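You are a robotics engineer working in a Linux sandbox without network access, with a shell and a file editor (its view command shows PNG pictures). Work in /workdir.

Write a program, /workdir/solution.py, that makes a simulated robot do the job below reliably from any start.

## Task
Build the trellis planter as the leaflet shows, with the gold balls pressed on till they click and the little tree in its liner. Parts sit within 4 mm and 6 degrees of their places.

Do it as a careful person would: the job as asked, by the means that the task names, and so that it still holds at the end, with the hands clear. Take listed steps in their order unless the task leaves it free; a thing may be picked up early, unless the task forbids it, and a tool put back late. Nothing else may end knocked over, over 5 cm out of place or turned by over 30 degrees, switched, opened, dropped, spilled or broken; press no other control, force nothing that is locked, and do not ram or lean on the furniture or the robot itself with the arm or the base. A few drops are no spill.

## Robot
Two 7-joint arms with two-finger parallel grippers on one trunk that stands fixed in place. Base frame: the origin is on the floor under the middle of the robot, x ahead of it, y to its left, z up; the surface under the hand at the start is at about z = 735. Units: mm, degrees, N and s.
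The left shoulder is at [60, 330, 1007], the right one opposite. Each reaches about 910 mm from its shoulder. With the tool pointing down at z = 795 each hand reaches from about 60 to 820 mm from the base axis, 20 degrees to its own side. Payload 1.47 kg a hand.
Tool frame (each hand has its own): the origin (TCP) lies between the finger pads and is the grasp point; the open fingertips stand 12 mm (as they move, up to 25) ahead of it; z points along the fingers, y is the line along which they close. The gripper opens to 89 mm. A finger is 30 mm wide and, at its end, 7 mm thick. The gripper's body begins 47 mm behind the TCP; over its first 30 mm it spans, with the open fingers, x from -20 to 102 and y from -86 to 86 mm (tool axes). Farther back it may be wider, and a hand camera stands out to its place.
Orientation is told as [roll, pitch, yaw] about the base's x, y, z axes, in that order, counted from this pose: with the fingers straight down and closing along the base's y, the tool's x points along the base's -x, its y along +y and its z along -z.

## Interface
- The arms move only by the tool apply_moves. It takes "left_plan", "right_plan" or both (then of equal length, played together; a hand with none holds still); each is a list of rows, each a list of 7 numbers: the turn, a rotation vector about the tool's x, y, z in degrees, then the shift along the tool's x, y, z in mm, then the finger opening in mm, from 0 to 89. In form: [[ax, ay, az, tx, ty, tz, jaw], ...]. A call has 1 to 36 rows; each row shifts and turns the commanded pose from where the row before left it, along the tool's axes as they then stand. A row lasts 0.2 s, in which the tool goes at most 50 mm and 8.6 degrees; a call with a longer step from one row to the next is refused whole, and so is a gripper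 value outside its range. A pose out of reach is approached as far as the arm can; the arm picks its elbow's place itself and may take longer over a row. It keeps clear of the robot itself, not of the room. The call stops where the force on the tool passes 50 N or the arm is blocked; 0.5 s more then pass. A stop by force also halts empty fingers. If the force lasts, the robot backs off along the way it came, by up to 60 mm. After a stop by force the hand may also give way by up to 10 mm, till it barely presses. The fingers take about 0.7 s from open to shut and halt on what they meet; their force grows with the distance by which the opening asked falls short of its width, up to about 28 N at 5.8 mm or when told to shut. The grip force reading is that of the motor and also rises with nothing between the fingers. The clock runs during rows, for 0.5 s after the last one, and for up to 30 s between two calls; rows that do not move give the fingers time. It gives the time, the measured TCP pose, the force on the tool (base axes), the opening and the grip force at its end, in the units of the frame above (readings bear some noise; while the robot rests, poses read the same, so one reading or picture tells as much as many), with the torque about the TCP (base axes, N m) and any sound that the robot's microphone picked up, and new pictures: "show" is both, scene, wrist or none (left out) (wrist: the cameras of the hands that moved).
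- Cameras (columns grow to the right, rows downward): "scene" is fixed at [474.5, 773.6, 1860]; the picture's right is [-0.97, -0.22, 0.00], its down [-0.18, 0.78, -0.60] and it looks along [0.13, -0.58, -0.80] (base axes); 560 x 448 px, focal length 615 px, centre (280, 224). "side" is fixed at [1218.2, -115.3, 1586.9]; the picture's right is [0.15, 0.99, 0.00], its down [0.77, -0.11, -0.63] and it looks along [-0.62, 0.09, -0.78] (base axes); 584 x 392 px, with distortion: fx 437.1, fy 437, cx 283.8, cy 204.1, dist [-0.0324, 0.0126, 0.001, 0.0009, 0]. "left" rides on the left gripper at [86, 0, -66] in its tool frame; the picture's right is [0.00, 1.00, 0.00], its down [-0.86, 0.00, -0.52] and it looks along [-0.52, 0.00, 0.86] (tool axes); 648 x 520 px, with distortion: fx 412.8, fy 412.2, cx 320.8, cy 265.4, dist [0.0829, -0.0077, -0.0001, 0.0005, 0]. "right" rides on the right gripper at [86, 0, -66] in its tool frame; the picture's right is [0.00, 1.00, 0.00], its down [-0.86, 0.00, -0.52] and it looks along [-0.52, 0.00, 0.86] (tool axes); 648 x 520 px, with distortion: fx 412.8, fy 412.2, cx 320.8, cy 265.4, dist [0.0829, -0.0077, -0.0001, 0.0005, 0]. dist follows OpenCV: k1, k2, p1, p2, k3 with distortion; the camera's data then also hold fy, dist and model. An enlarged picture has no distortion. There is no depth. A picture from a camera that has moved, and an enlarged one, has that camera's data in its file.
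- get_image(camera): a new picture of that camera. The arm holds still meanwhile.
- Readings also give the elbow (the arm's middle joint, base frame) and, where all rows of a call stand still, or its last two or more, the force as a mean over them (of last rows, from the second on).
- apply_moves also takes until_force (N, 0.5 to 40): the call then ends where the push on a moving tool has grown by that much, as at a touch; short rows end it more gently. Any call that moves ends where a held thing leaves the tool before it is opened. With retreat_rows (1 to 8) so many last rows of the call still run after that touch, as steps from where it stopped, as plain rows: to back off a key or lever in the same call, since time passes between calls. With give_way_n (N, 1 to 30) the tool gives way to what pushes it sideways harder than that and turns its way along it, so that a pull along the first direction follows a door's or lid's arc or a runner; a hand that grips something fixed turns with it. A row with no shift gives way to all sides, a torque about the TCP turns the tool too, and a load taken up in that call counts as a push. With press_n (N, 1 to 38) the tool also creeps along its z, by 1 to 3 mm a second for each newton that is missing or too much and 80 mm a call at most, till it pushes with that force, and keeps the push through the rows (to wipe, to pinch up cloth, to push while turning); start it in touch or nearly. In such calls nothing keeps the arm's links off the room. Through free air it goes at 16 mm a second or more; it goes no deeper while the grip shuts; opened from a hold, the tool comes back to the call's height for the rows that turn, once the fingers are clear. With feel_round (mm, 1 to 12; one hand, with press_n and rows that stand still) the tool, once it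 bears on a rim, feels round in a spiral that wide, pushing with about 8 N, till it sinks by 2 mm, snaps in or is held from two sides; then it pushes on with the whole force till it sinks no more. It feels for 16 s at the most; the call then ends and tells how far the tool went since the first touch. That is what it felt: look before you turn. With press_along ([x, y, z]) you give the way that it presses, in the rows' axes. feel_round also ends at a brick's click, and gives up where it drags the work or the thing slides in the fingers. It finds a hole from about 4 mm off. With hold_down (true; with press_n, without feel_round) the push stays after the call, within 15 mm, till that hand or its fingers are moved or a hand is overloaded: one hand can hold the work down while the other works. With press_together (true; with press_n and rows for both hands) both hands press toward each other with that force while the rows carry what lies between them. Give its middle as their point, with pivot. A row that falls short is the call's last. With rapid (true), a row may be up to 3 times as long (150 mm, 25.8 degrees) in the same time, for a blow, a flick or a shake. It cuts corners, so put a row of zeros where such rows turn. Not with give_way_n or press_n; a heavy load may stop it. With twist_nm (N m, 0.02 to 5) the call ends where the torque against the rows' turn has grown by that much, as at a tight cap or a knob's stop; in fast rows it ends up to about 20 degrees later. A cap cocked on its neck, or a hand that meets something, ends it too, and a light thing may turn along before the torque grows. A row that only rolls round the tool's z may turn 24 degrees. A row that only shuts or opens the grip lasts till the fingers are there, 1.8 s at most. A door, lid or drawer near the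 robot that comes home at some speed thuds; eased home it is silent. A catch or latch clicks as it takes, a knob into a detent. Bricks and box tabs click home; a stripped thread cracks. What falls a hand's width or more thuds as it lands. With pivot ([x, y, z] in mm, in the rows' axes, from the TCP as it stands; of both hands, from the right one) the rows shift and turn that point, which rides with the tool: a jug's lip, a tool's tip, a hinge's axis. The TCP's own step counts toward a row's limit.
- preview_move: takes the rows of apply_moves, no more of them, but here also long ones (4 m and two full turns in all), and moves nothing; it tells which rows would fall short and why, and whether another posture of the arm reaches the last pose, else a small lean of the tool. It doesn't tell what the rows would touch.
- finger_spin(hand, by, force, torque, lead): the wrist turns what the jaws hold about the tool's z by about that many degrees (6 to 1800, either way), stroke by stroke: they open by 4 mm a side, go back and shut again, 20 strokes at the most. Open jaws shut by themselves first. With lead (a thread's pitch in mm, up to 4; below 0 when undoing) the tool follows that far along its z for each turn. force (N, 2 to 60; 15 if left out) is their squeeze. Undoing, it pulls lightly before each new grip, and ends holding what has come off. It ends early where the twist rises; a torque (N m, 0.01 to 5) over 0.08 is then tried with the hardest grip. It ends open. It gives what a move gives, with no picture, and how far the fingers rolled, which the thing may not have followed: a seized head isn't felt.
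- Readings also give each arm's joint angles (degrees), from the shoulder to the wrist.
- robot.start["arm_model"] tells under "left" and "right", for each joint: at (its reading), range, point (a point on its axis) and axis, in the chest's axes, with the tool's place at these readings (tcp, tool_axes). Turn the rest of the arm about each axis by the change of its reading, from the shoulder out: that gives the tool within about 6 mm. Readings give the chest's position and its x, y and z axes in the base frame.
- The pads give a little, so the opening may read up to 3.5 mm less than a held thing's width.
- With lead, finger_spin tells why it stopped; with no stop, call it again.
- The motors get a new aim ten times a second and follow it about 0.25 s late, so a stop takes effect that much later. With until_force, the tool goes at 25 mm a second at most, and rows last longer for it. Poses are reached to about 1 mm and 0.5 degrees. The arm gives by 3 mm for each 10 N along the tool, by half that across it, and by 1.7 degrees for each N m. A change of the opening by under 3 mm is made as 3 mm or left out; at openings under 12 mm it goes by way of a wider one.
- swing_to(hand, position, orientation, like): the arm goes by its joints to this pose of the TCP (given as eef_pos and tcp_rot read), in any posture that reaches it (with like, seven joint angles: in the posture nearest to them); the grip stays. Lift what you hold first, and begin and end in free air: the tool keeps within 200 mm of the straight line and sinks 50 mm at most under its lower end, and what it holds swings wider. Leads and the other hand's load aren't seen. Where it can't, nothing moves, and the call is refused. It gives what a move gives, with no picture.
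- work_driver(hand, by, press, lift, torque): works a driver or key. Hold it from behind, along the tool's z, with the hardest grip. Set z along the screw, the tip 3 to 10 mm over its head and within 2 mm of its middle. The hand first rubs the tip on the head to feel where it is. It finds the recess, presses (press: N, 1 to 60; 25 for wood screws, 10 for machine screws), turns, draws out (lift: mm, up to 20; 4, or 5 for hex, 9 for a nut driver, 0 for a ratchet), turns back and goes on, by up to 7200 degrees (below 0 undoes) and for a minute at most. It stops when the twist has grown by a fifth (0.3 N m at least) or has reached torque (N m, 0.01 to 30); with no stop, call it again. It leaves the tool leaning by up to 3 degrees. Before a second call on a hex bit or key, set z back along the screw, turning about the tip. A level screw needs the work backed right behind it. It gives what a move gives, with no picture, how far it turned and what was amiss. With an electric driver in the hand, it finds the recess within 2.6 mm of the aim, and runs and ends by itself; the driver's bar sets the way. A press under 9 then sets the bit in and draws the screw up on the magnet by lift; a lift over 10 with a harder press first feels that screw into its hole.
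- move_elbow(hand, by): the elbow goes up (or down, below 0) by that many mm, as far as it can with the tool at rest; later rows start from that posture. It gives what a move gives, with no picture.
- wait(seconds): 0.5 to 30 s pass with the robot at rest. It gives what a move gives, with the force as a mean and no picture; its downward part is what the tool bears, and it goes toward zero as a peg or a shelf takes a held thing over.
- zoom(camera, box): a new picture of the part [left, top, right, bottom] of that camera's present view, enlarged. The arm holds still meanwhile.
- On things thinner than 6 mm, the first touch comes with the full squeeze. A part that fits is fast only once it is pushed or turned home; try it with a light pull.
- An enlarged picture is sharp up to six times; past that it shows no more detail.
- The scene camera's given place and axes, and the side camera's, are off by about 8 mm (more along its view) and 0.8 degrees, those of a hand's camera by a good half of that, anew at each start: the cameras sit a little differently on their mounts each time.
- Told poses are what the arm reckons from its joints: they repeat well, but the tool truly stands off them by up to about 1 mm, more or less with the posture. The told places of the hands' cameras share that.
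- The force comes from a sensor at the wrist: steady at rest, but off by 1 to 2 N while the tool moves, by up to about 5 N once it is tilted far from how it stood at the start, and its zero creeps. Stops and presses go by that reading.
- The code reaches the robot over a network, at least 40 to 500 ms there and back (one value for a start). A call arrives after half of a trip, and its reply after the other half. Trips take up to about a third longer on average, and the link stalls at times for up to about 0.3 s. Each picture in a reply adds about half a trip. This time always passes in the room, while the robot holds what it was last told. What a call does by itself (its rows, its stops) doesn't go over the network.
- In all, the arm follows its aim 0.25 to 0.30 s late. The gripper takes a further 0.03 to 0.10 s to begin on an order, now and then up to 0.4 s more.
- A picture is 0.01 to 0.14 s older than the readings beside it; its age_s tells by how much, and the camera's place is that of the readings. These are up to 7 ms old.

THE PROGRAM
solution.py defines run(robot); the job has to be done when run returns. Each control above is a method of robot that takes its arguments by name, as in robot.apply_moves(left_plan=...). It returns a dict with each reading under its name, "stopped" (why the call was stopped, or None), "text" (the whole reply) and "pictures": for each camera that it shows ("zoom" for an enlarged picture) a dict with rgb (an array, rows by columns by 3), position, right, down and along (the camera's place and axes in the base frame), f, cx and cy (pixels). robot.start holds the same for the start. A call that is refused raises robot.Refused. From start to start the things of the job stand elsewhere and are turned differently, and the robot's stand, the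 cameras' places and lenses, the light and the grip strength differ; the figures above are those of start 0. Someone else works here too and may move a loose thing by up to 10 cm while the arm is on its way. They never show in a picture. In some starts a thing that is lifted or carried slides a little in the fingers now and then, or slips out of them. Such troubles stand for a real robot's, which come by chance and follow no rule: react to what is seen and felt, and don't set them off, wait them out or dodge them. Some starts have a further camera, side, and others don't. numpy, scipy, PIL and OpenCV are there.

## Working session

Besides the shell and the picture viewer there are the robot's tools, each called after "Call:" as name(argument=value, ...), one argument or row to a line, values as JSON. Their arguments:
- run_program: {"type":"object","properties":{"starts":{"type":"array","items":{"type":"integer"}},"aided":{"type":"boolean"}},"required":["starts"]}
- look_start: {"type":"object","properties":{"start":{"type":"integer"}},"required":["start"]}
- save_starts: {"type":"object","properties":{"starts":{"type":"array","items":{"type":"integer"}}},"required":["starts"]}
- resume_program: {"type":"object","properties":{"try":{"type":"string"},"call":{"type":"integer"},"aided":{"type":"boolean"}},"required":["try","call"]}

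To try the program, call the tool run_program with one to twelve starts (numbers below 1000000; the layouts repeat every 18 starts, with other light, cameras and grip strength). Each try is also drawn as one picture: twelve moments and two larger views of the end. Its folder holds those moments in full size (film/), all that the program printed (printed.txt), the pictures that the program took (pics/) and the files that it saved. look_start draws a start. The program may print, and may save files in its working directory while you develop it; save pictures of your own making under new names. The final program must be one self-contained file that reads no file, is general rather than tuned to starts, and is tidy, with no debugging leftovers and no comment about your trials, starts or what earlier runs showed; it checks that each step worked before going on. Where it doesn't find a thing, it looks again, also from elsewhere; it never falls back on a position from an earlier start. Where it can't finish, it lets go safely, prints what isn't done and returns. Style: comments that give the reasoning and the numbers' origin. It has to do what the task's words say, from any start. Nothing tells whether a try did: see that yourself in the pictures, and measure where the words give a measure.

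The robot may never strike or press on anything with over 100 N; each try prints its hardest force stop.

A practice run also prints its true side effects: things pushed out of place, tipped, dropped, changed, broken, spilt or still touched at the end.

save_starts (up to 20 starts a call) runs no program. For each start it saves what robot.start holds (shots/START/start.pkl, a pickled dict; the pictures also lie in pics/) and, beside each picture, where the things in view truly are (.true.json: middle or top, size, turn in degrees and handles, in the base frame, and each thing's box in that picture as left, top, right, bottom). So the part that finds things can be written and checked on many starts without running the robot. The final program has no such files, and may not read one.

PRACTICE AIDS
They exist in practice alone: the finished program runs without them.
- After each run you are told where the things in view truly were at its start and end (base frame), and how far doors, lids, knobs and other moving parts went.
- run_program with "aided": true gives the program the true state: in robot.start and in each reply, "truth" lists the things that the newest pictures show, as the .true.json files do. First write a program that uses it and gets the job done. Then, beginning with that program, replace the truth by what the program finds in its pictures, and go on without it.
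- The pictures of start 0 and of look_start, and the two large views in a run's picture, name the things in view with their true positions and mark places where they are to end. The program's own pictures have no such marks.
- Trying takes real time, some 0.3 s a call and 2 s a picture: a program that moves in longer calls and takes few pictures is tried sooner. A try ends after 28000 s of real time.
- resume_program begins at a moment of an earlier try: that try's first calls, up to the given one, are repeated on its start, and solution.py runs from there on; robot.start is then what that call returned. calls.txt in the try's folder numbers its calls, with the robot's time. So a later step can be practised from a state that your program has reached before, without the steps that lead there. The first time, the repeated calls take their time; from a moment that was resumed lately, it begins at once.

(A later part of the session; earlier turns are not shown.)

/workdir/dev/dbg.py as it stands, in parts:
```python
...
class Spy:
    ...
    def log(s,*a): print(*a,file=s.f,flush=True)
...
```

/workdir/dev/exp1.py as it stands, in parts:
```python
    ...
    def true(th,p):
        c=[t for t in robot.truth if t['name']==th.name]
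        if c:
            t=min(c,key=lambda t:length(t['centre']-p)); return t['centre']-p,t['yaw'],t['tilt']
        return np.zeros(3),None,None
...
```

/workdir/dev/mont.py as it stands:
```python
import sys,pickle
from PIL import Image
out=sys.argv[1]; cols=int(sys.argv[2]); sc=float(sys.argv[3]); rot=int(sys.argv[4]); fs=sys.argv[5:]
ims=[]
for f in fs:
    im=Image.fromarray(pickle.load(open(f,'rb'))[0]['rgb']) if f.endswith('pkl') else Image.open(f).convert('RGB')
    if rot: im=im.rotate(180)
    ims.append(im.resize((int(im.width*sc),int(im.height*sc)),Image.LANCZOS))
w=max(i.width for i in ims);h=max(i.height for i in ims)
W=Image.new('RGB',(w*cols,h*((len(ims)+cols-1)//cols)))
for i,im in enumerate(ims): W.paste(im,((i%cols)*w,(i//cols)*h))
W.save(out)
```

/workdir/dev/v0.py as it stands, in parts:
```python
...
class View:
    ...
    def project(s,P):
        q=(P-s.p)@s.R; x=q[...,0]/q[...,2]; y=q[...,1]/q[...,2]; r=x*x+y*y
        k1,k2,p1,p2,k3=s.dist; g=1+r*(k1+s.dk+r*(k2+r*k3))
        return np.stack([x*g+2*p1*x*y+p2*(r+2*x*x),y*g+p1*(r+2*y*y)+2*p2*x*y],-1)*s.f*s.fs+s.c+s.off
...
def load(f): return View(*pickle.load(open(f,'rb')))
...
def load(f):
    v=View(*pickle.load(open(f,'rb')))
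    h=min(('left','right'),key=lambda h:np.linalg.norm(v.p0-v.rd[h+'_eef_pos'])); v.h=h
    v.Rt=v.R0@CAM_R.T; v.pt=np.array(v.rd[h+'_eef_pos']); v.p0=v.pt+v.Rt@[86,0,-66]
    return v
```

```bash
cd /workdir; cat > dev/sect.sh <<'E'
#!/bin/bash
# sect.sh run n : n-th PLAN section
awk -v n=$2 '/^PLAN/{c++} c==n' $1/log.txt | sed 's/apply //; s/, / /g; s/ q \[[^]]*\]//' | cut -c1-${3:-220}
E
chmod +x dev/sect.sh; dev/sect.sh runs/005_start0 4;  dev/sect.sh runs/005_start1 6; dev/sect.sh runs/005_start1 9; dev/sect.sh runs/005_start1 10;  dev/sect.sh runs/005_start1 13
```

```text
PLAN post left [ 560. -182.  745.] -> [673.  48. 751.] tilt 10 cost 0.7 cpu 0.1
83 r 175.5 23 [400.7 -418.9 1068.0] [0.3 0.3 -179.8] F [0.1 -0.1 0.1] [0.02 0.01 0.01] w 29.2 0.0  
84 swing r 176.8 0 [399.6 -419.8 1066.9] [-0.1 0.1 -179.7] F [-0.1 0.2 -0.2] [-0.04 -0.03 0.01] w 29.2 0.1  
85 l 184.2 31 [546.0 -183.0 920.6] [0.2 10.0 180.0] F [0.5 -0.3 -0.6] [0.04 0.07 0.02] w 32.8 0.1  
pre (array([0. 0. 0.]) -90.0 0)
88 l 186.9 1 [550.3 -183.1 895.0] [0.1 10.0 180.0] F [0.2 -0.1 -0.7] [0.02 0.03 0.0] w 32.8 0.0  
89 l 190.1 12 [558.1 -182.9 851.0] [0.2 10.0 180.0] F [0.5 -0.1 -0.4] [0.01 0.07 0.01] w 32.8 0.1  
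90 l 191.3 1 [558.1 -182.7 851.2] [0.1 10.0 180.0] F [0.6 0.3 -0.4] [0.09 0.06 0.01] w 20.9 27.5  
91 l 193.7 8 [558.0 -183.4 881.7] [0.2 10.0 180.0] F [0.2 0.1 -0.8] [-0.01 0.02 0.01] w 20.9 28.1  
lift (array([ 0.7 -0.5 -2.8]) -90.0 0)
94 l 200.3 21 [673.4 48.0 882.6] [0.0 10.2 89.8] F [0.5 -0.2 -1.4] [-0.01 0.08 -0.01] w 20.9 28.1  
hover (array([ 0.5 -0.6 -1.9]) 180.0 0)
97 l 204.7 14 [673.6 47.3 873.3] [0.0 10.2 89.9] F [0.6 -0.1 -0.6] [0.02 0.1 -0.01] w 20.9 27.9 stopped in row 10 (left hand): TOUCH 
down to 18.441685517991004
100 l 207.4 1 [673.6 47.1 873.3] [0.0 10.1 89.8] F [0.4 -0.3 -0.6] [0.02 0.06 -0.01] w 29.2 0.0  
101 l 209.8 8 [673.1 59.1 937.1] [-0.1 10.2 89.8] F [0.3 -0.3 -0.7] [0.01 0.04 -0.01] w 29.2 0.1  
done (array([-19.  73. -55.]) 90.0 100)
PLAN panel left [683. 370. 745.] -> [557.  90. 767.] tilt 0 cost 0.0 cpu 0.4
130 l 255.0 19 [682.7 367.8 903.7] [-0.1 0.0 -90.3] F [-0.2 0.2 -0.2] [-0.04 -0.03 -0.01] w 24.8 0.1  
pre (array([0. 0. 0.]) -90.0 0)
133 l 257.1 1 [682.3 367.9 879.1] [-0.2 0.0 -90.3] F [-0.1 0.2 -0.7] [-0.04 0.01 0.0] w 24.8 0.1  
134 l 260.1 12 [681.7 368.4 834.3] [-0.1 0.0 -90.3] F [0.0 0.4 0.1] [-0.06 0.0 0.0] w 24.8 0.0  
135 l 261.4 1 [682.2 368.4 834.4] [-0.1 0.0 -90.3] F [0.4 0.3 -0.2] [-0.06 -0.05 0.03] w 4.8 26.0  
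136 l 263.6 8 [682.6 368.4 864.4] [-0.1 0.0 -90.3] F [-0.1 0.1 -0.5] [-0.03 -0.01 -0.01] w 4.8 26.8  
lift (array([-0.5  1.6  0.3]) -90.0 0)
139 l 272.7 36 [556.2 88.9 966.3] [0.1 -0.2 89.8] F [-0.1 0.4 -0.3] [-0.07 -0.01 -0.01] w 4.8 26.6  
hover (array([-0.2 -1.9  0.1]) 90.0 0)
142 l 276.7 14 [557.3 88.2 956.1] [-0.1 0.2 89.8] F [0.2 0.5 0.0] [-0.09 0.02 0.01] w 4.8 26.2 stopped in row 11 (left hand): TOUCH 
down to 99.50961623142769
145 l 278.9 1 [556.3 88.4 956.3] [-0.1 0.2 89.8] F [0.2 0.3 -0.1] [-0.05 0.02 0.01] w 12.8 0.2  
146 l 281.1 8 [556.3 88.6 1021.1] [-0.1 0.2 89.8] F [0.4 0.3 -0.5] [-0.06 0.06 -0.02] w 12.8 0.2  
done (array([ 0.  7. 74.]) 90.0 27)
PLAN rim left [794.  90. 759.] -> [615.  90. 867.] tilt 10 cost 1.71 cpu 0.1
187 l 351.0 24 [778.3 148.5 848.0] [0.1 9.9 -180.0] F [0.4 0.3 -0.1] [-0.06 0.07 -0.01] w 30.0 0.0  
pre (array([0. 0. 0.]) -90.0 0)
190 l 353.2 1 [782.6 148.3 822.8] [0.1 9.8 -180.0] F [0.3 0.1 -0.6] [-0.02 0.05 0.0] w 30.0 0.1  
191 l 355.8 10 [790.8 148.3 787.0] [0.1 9.9 -180.0] F [0.2 0.5 -0.1] [-0.08 0.04 -0.01] w 30.0 0.1  
192 l 356.8 1 [790.8 148.4 787.2] [0.1 9.9 -180.0] F [-0.9 0.6 1.8] [-0.04 0.13 -0.04] w 22.9 27.8  
193 l 358.4 5 [790.9 155.9 787.0] [0.1 9.9 -180.0] F [0.4 0.4 -0.3] [-0.03 0.04 0.01] w 22.9 27.7  
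194 l 359.4 1 [790.9 155.9 787.0] [0.1 9.9 -180.0] F [0.3 0.2 -0.2] [-0.04 0.04 0.0] w 30.0 0.0  
195 l 360.8 4 [790.8 155.7 779.4] [0.1 9.9 -180.0] F [0.3 0.5 0.0] [-0.08 0.05 0.0] w 30.0 0.0  
196 l 361.8 1 [790.8 155.7 779.6] [0.1 9.9 -180.0] F [0.1 0.4 0.5] [-0.08 0.11 0.0] w 22.9 28.1  
197 l 364.0 8 [790.7 155.1 809.4] [0.0 9.9 -180.0] F [0.3 0.3 -0.9] [-0.01 0.05 0.0] w 22.9 28.0  
lift (array([0.6 0.3 0. ]) -90.0 0)
200 l 371.1 26 [675.4 91.7 917.0] [0.2 9.9 90.0] F [0.1 0.5 -0.7] [-0.09 -0.02 0.0] w 23.1 28.1  {'heard': 'thud thud'}
hover (array([ 0.1 -1.   4.9]) -180.0 4)
203 l 376.4 17 [675.7 92.2 892.9] [0.2 9.9 90.0] F [0.1 0.6 -0.4] [-0.07 -0.02 -0.01] w 23.1 27.9  
204 l 378.8 14 [676.5 92.2 887.1] [0.2 9.9 90.0] F [0.2 0.7 0.3] [-0.08 -0.01 0.0] w 23.1 27.3 stopped in row 9 (left hand): TOUCH 
down to 4.796668892583966
207 l 381.3 1 [675.6 92.1 887.2] [0.2 9.9 90.0] F [0.3 0.3 0.2] [-0.06 0.05 0.0] w 31.3 0.2  
208 l 383.5 8 [675.2 103.6 951.3] [0.2 9.9 90.0] F [0.3 0.4 -0.2] [-0.08 0.03 0.0] w 31.3 0.1  
done (array([ 0. -1.  0.]) 180.0 0)
PLAN ball left [720. 273. 745.] -> [557. 148. 876.] tilt 0 cost 0.14 cpu 5.0
211 l 393.6 15 [720.1 271.2 850.1] [0.0 0.0 98.8] F [0.1 0.3 -0.4] [-0.05 0.01 -0.01] w 38.0 0.1  
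pre (array([0. 0. 0.]) 69.0 0)
214 l 395.8 1 [720.3 271.2 825.3] [0.0 0.0 98.7] F [0.2 0.2 -0.5] [-0.05 0.05 0.0] w 38.0 0.1  
215 l 398.8 12 [719.9 271.6 780.3] [0.0 0.0 98.8] F [0.2 0.5 -0.2] [-0.08 0.03 0.0] w 38.0 0.2  
216 l 400.0 1 [719.9 271.6 780.3] [0.0 0.0 98.8] F [0.0 0.4 -0.1] [-0.07 0.01 0.0] w 23.5 28.3  
217 l 402.2 8 [720.5 271.4 810.6] [0.0 0.0 98.8] F [0.2 0.2 -0.3] [-0.04 0.03 0.0] w 23.5 27.6  
lift (array([-0.4  1.6  1.5]) 69.0 0)
220 l 411.1 35 [557.0 147.0 932.2] [0.0 0.1 -90.2] F [0.3 0.6 -0.1] [-0.1 0.05 0.0] w 23.5 27.7  
hover (array([-0.1 -2.   1.6]) -121.0 0)
223 l 415.9 15 [557.5 148.1 912.9] [0.1 0.1 -90.2] F [0.0 1.0 2.6] [-0.06 0.04 0.0] w 23.5 27.7  
224 l 417.6 7 [557.9 147.7 913.0] [0.3 0.1 -90.2] F [0.0 0.8 0.5] [-0.09 0.05 -0.01] w 23.5 27.6 stopped in row 5 (left hand): TOUCH 
down to 2.6999696629748087
225 l 419.0 4 [557.6 148.6 912.8] [0.0 0.1 -90.2] F [0.1 0.7 3.3] [-0.06 0.04 -0.01] w 23.5 28.2  
226 l 420.4 4 [557.5 148.5 912.8] [0.1 0.1 -90.2] F [0.2 1.0 4.6] [-0.08 0.03 -0.01] w 23.5 27.6  
227 l 421.8 4 [558.3 148.1 912.5] [0.1 0.1 -90.2] F [-0.5 1.4 7.3] [-0.09 0.07 0.0] w 23.5 27.8  
228 l 423.2 4 [558.7 147.7 912.5] [0.2 0.1 -90.2] F [-0.7 1.5 8.9] [-0.09 0.09 0.01] w 23.5 28.3  
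229 l 424.6 4 [558.7 148.2 912.4] [0.3 0.0 -90.2] F [-0.8 1.3 11.3] [-0.07 0.12 0.0] w 23.5 28.3  
230 l 426.0 4 [558.8 147.6 912.3] [0.4 0.0 -90.3] F [-1.1 1.6 13.0] [-0.1 0.09 0.0] w 23.5 27.9  
231 l 427.2 3 [557.0 148.6 912.7] [-0.1 0.1 -90.2] F [0.6 0.6 0.4] [-0.1 0.04 0.0] w 23.5 27.8  
234 l 429.4 1 [557.0 148.6 912.7] [-0.1 0.1 -90.2] F [0.4 0.6 -0.2] [-0.09 0.07 -0.01] w 31.5 0.0  
235 l 431.6 8 [557.2 148.6 977.8] [-0.1 0.1 -90.3] F [0.2 0.5 -0.2] [-0.08 0.03 0.0] w 31.5 0.1  
done (array([ 0. -1.  2.]) -121.0 0)
PLAN ball left [764. 231. 745.] -> [673.  32. 876.] tilt 10 cost 0.92 cpu 0.2
293 l 531.9 27 [756.4 241.1 849.8] [0.1 10.0 118.0] F [0.1 0.7 -0.1] [-0.11 0.02 -0.01] w 38.0 0.2  
pre (array([0. 0. 0.]) -62.0 0)
296 l 534.7 1 [758.2 237.5 825.2] [0.1 10.0 118.0] F [0.4 0.3 -0.2] [-0.06 0.06 -0.01] w 38.0 0.0  
297 l 537.7 12 [762.2 230.9 781.4] [0.1 10.0 118.0] F [0.3 0.2 0.4] [-0.04 0.05 -0.01] w 38.0 0.0  
298 l 539.7 1 [761.7 230.9 781.5] [0.0 10.1 118.0] F [0.8 0.2 1.4] [-0.06 0.0 -0.01] w 23.5 28.4  
299 l 541.9 8 [761.7 230.7 810.3] [0.1 10.0 118.0] F [0.3 0.6 -0.2] [-0.11 0.04 -0.01] w 23.5 28.3  
lift (array([-0.9  1.6  0.4]) -62.0 2)
302 l 544.7 25 [762.2 230.0 911.2] [0.1 10.0 118.0] F [0.4 0.4 -0.1] [-0.06 0.05 -0.01] w 0.0 23.4 stopped in row 5 (left hand): the held thing left the tool; the commanded pose is now the measured one 
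hover (array([-90.5 -80.7   2.2]) -119.0 0)
TROUBLE lost
```

```bash
cd /workdir; ls runs/005_start1/*.pkl | xargs -n1 basename | tr '\n' ' '; A=runs/005_start1; B=runs/005_start0; python3 dev/mont.py dev/a.png 4 0.75 1 $(ls $A/*post_pre* | sed -n 2p) $(ls $A/*post_hover* | sed -n 4p) $(ls $A/*panel_pre* | sed -n 1p) $(ls $A/*panel_hover* | sed -n 2p) $A/*rim_pre* $A/*rim_hover* $(ls $A/*ball_pre* | sed -n 1p) $(ls $A/*ball_hover* | sed -n 2p) $B/*liner_pre* $B/*liner_hover* $B/*tree_pre* $B/*tree_hover*
```

```text
005_cal.pkl 008_cal.pkl 011_cal.pkl 016_cal.pkl 019_cal.pkl 022_cal.pkl 025_post_pre.pkl 031_post_lift.pkl 034_post_hover.pkl 038_post_in.pkl 042_post_done.pkl 047_post_pre.pkl 053_post_lift.pkl 056_post_hover.pkl 060_post_in.pkl 064_post_done.pkl 069_post_pre.pkl 075_post_lift.pkl 078_post_hover.pkl 082_post_in.pkl 086_post_done.pkl 091_post_pre.pkl 097_post_lift.pkl 100_post_hover.pkl 104_post_in.pkl 108_post_done.pkl 111_panel_pre.pkl 117_panel_lift.pkl 120_panel_hover.pkl 125_panel_in.pkl 129_panel_done.pkl 132_panel_pre.pkl 138_panel_lift.pkl 141_panel_hover.pkl 144_panel_in.pkl 148_panel_done.pkl 151_panel_pre.pkl 157_panel_lift.pkl 160_panel_hover.pkl 163_panel_in.pkl 167_panel_done.pkl 170_panel_pre.pkl 176_panel_lift.pkl 179_panel_hover.pkl 182_panel_in.pkl 186_panel_done.pkl 189_rim_pre.pkl 199_rim_lift.pkl 202_rim_hover.pkl 206_rim_in.pkl 210_rim_done.pkl 213_ball_pre.pkl 219_ball_lift.pkl 222_ball_hover.pkl 233_ball_in.pkl 237_ball_done.pkl 240_ball_pre.pkl 246_ball_lift.pkl 249_ball_hover.pkl 260_ball_in.pkl 264_ball_done.pkl 268_ball_pre.pkl 274_ball_lift.pkl 277_ball_hover.pkl 288_ball_in.pkl 292_ball_done.pkl 295_ball_pre.pkl 301_ball_lift.pkl 304_ball_hover.pkl 
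```

View /workdir/dev/a.png

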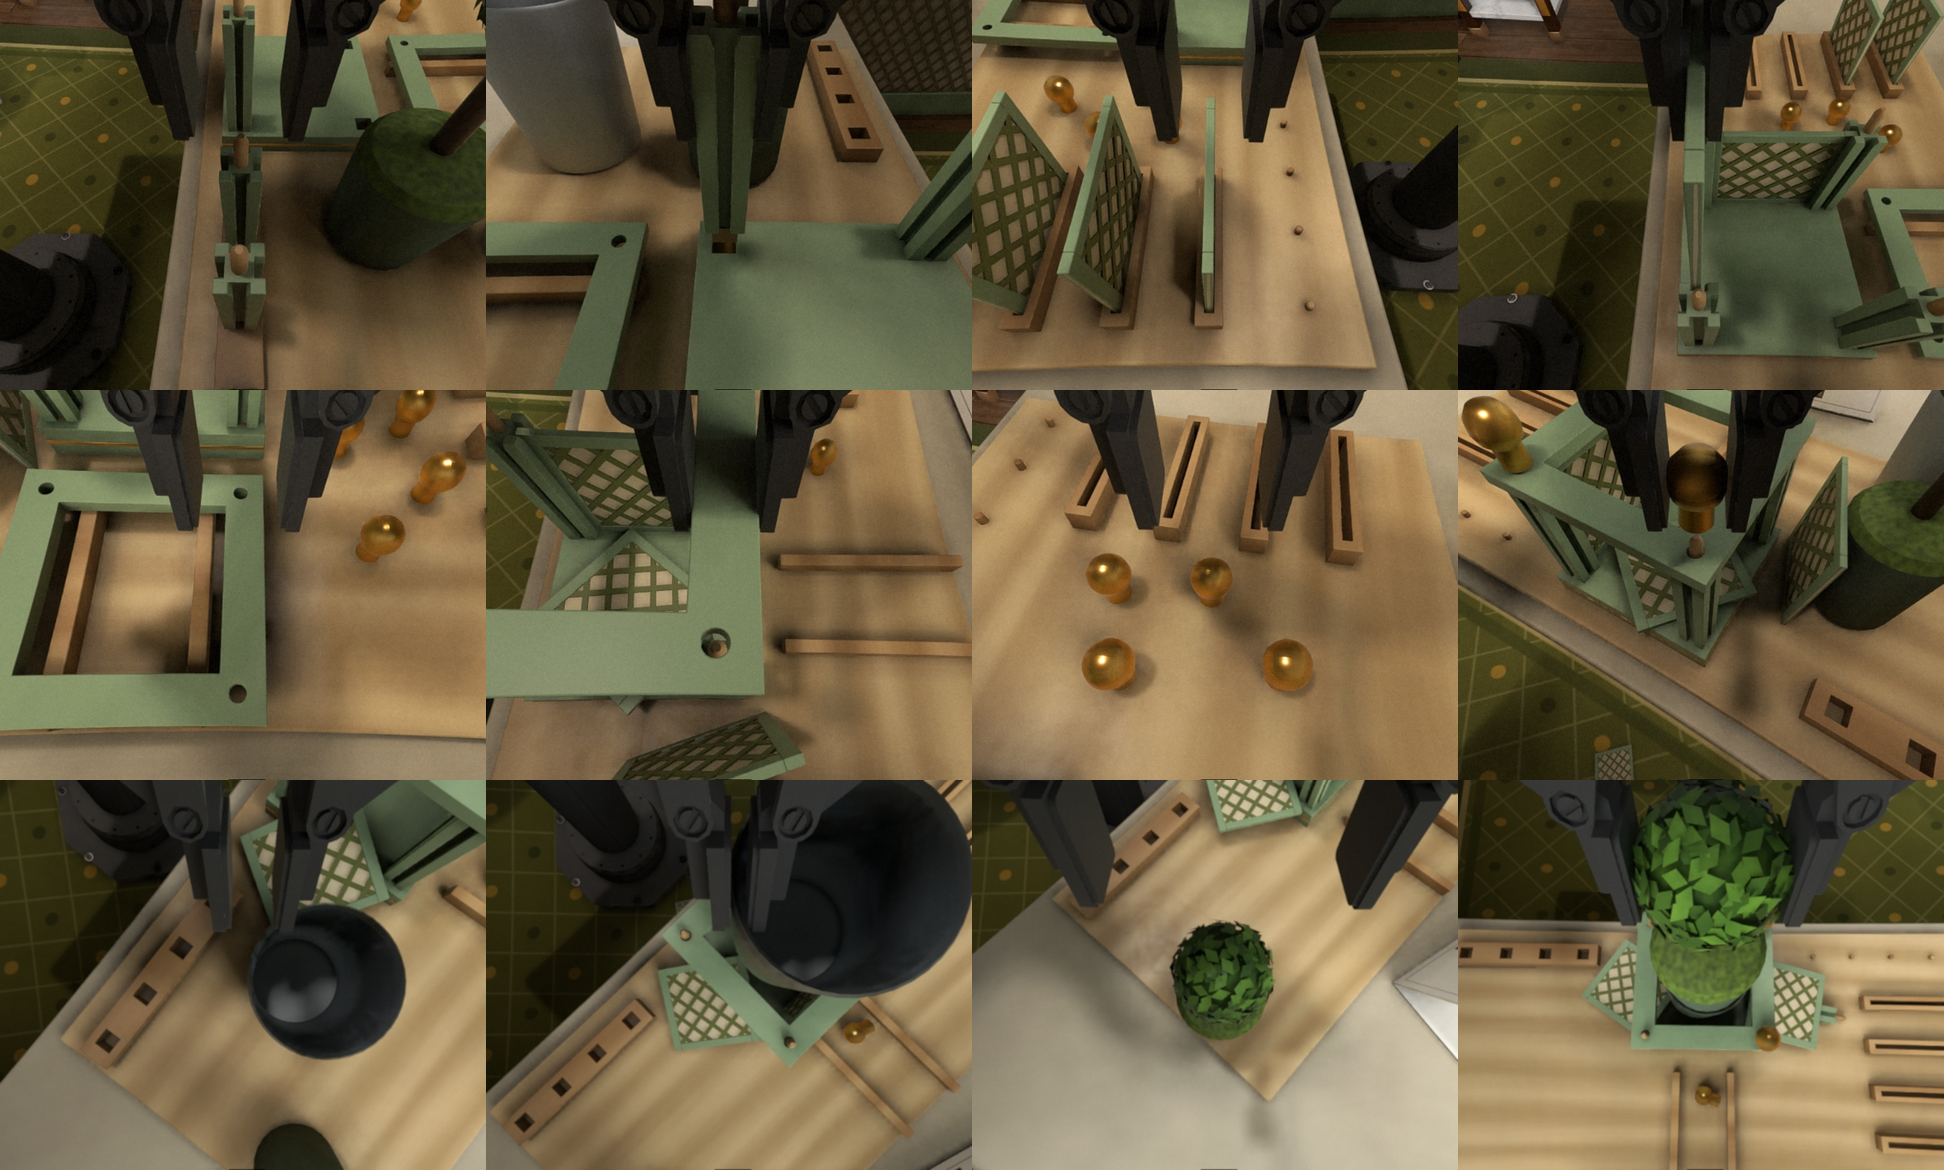

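```bash
cd /workdir/dev; cat > t3.py <<'E'
from v0 import *
import json
np.set_printoptions(precision=2,suppress=True,linewidth=220)
for s in range(18):
    st=pickle.load(open(f'../shots/{s}/start.pkl','rb'))
    for h in('left','right'):
        v=View(st['pictures'][h]); th=json.load(open(f'../shots/{s}/pics/000_scene.true.json'))['things']
        y0=[t for t in th if t['name']=='planter rim'][0]['centre'][1]
        pts={'base':[(590,y0,767)],'board':[(580,y0+200,745),(530,y0-130,745)],'table':[(600,y0+450,735),(560,y0-450,735),(560,y0-600,735),(560,y0+600,735)]}
        for t in th:
            c=t['centre']
            if t['name']=='ball finial': pts.setdefault('ball',[]).append((c[0],c[1],c[2]+3))
            if t['name']=='zinc liner': pts['lin']=[(c[0],c[1],865)]; pts['linout']=[(c[0]-42,c[1],800)]
            if t['name']=='silk box tree' and t['tilt']<5: pts['pot']=[(c[0]-38,c[1],800)]; pts['moss']=[(c[0]-25,c[1],848)]
        out=[]
        for k,P in pts.items():
            cs=[]
            for p in P:
                if abs(((np.array(p)-v.p)@v.R)[0])>((np.array(p)-v.p)@v.R)[2]: continue
                u,w=v.project(np.array(p,float)).astype(int)
                if 10<u<638 and 10<w<510 and (w<335 or 175<u<460): cs.append(v.rgb[w-4:w+5,u-4:u+5].reshape(-1,3))
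            if cs:
                c=np.median(np.vstack(cs),0)+4; out.append(f'{k} {c[1]:.0f} {100*np.log(c[0]/c[1]):.0f} {100*np.log(c[2]/c[1]):.0f}')
        if len(out)>2: print(s,h[0],'|'.join(out))
E
python3 t3.py
```

```text
0 l base 145 -10 -29|board 130 19 -39|table 179 10 -18|ball 68 39 -109
0 r base 168 -13 -26|board 132 17 -33|table 103 7 -18|lin 37 -6 0|linout 53 12 -31|pot 35 -9 -38|moss 89 -17 -64
1 l base 125 -11 -33|board 154 19 -36|table 163 10 -22|ball 72 45 -119
1 r base 132 -11 -33|board 106 23 -37|table 88 10 -20|linout 55 14 -25|pot 33 -3 -45|moss 75 -11 -68
3 l base 138 -12 -29|board 74 35 -64|table 190 8 -18|ball 78 44 -110
3 r base 173 -10 -24|board 151 19 -33|table 177 10 -19|lin 66 -2 -2|linout 83 10 -31
5 r base 203 -15 -23|board 174 14 -31|table 108 5 -14|lin 75 -8 0|linout 73 4 -27|pot 45 -14 -47|moss 100 -17 -58
6 l base 124 -12 -24|board 130 20 -31|table 146 8 -14|ball 67 40 -89
6 r base 125 -11 -26|board 83 21 -32|table 105 13 -20|lin 36 0 0|linout 54 15 -28|pot 34 0 -39|moss 87 -11 -59|ball 64 47 -111
7 r base 120 -7 -31|board 112 25 -36|table 99 16 -25|linout 61 18 -28|pot 41 2 -42|moss 97 -7 -68
8 r board 108 22 -29|table 87 13 -19|lin 37 0 0|linout 53 16 -28|pot 30 -7 -31|moss 88 -13 -57
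9 l base 159 -10 -28|board 218 11 -28|table 231 6 -14|ball 100 46 -114
10 r base 165 -14 -30|board 145 19 -33|table 126 11 -24|lin 56 -4 -6|linout 79 13 -29|pot 52 -2 -42|moss 119 -13 -72|ball 77 40 -112
11 l base 142 -14 -24|board 133 16 -32|ball 67 39 -103
11 r base 163 -8 -27|board 150 22 -35|table 133 15 -23|lin 74 1 -3|linout 83 16 -24|pot 26 4 -55|moss 83 -9 -66|ball 67 43 -116
12 l base 120 -10 -30|board 106 23 -37|table 150 10 -17|ball 52 42 -112
12 r base 156 -7 -30|board 137 22 -36|table 103 14 -18|lin 49 2 -4|linout 72 17 -31|pot 35 -3 -42|moss 82 -9 -58|ball 65 -5 -35
13 l board 100 17 -25|table 160 1 -4|ball 73 27 -79
13 r board 142 18 -30|table 115 14 -21|lin 67 3 -2|linout 64 13 -23|pot 18 0 -59|moss 39 -8 -77
14 r base 162 -15 -25|board 136 15 -31|table 120 8 -19|lin 47 -4 -2|linout 72 9 -27|pot 35 -9 -46
15 r base 111 -7 -28|board 91 25 -37|table 76 15 -20|lin 33 6 -10|linout 52 18 -29|pot 28 4 -44|moss 73 -9 -65
16 r base 189 -9 -26|board 166 18 -34|table 142 15 -25|linout 83 12 -23|pot 37 -6 -43
17 l board 240 5 -22|table 241 0 -9|ball 119 36 -91
17 r base 232 -9 -25|board 150 22 -33|table 134 11 -21|lin 63 0 -2|linout 110 4 -33
```

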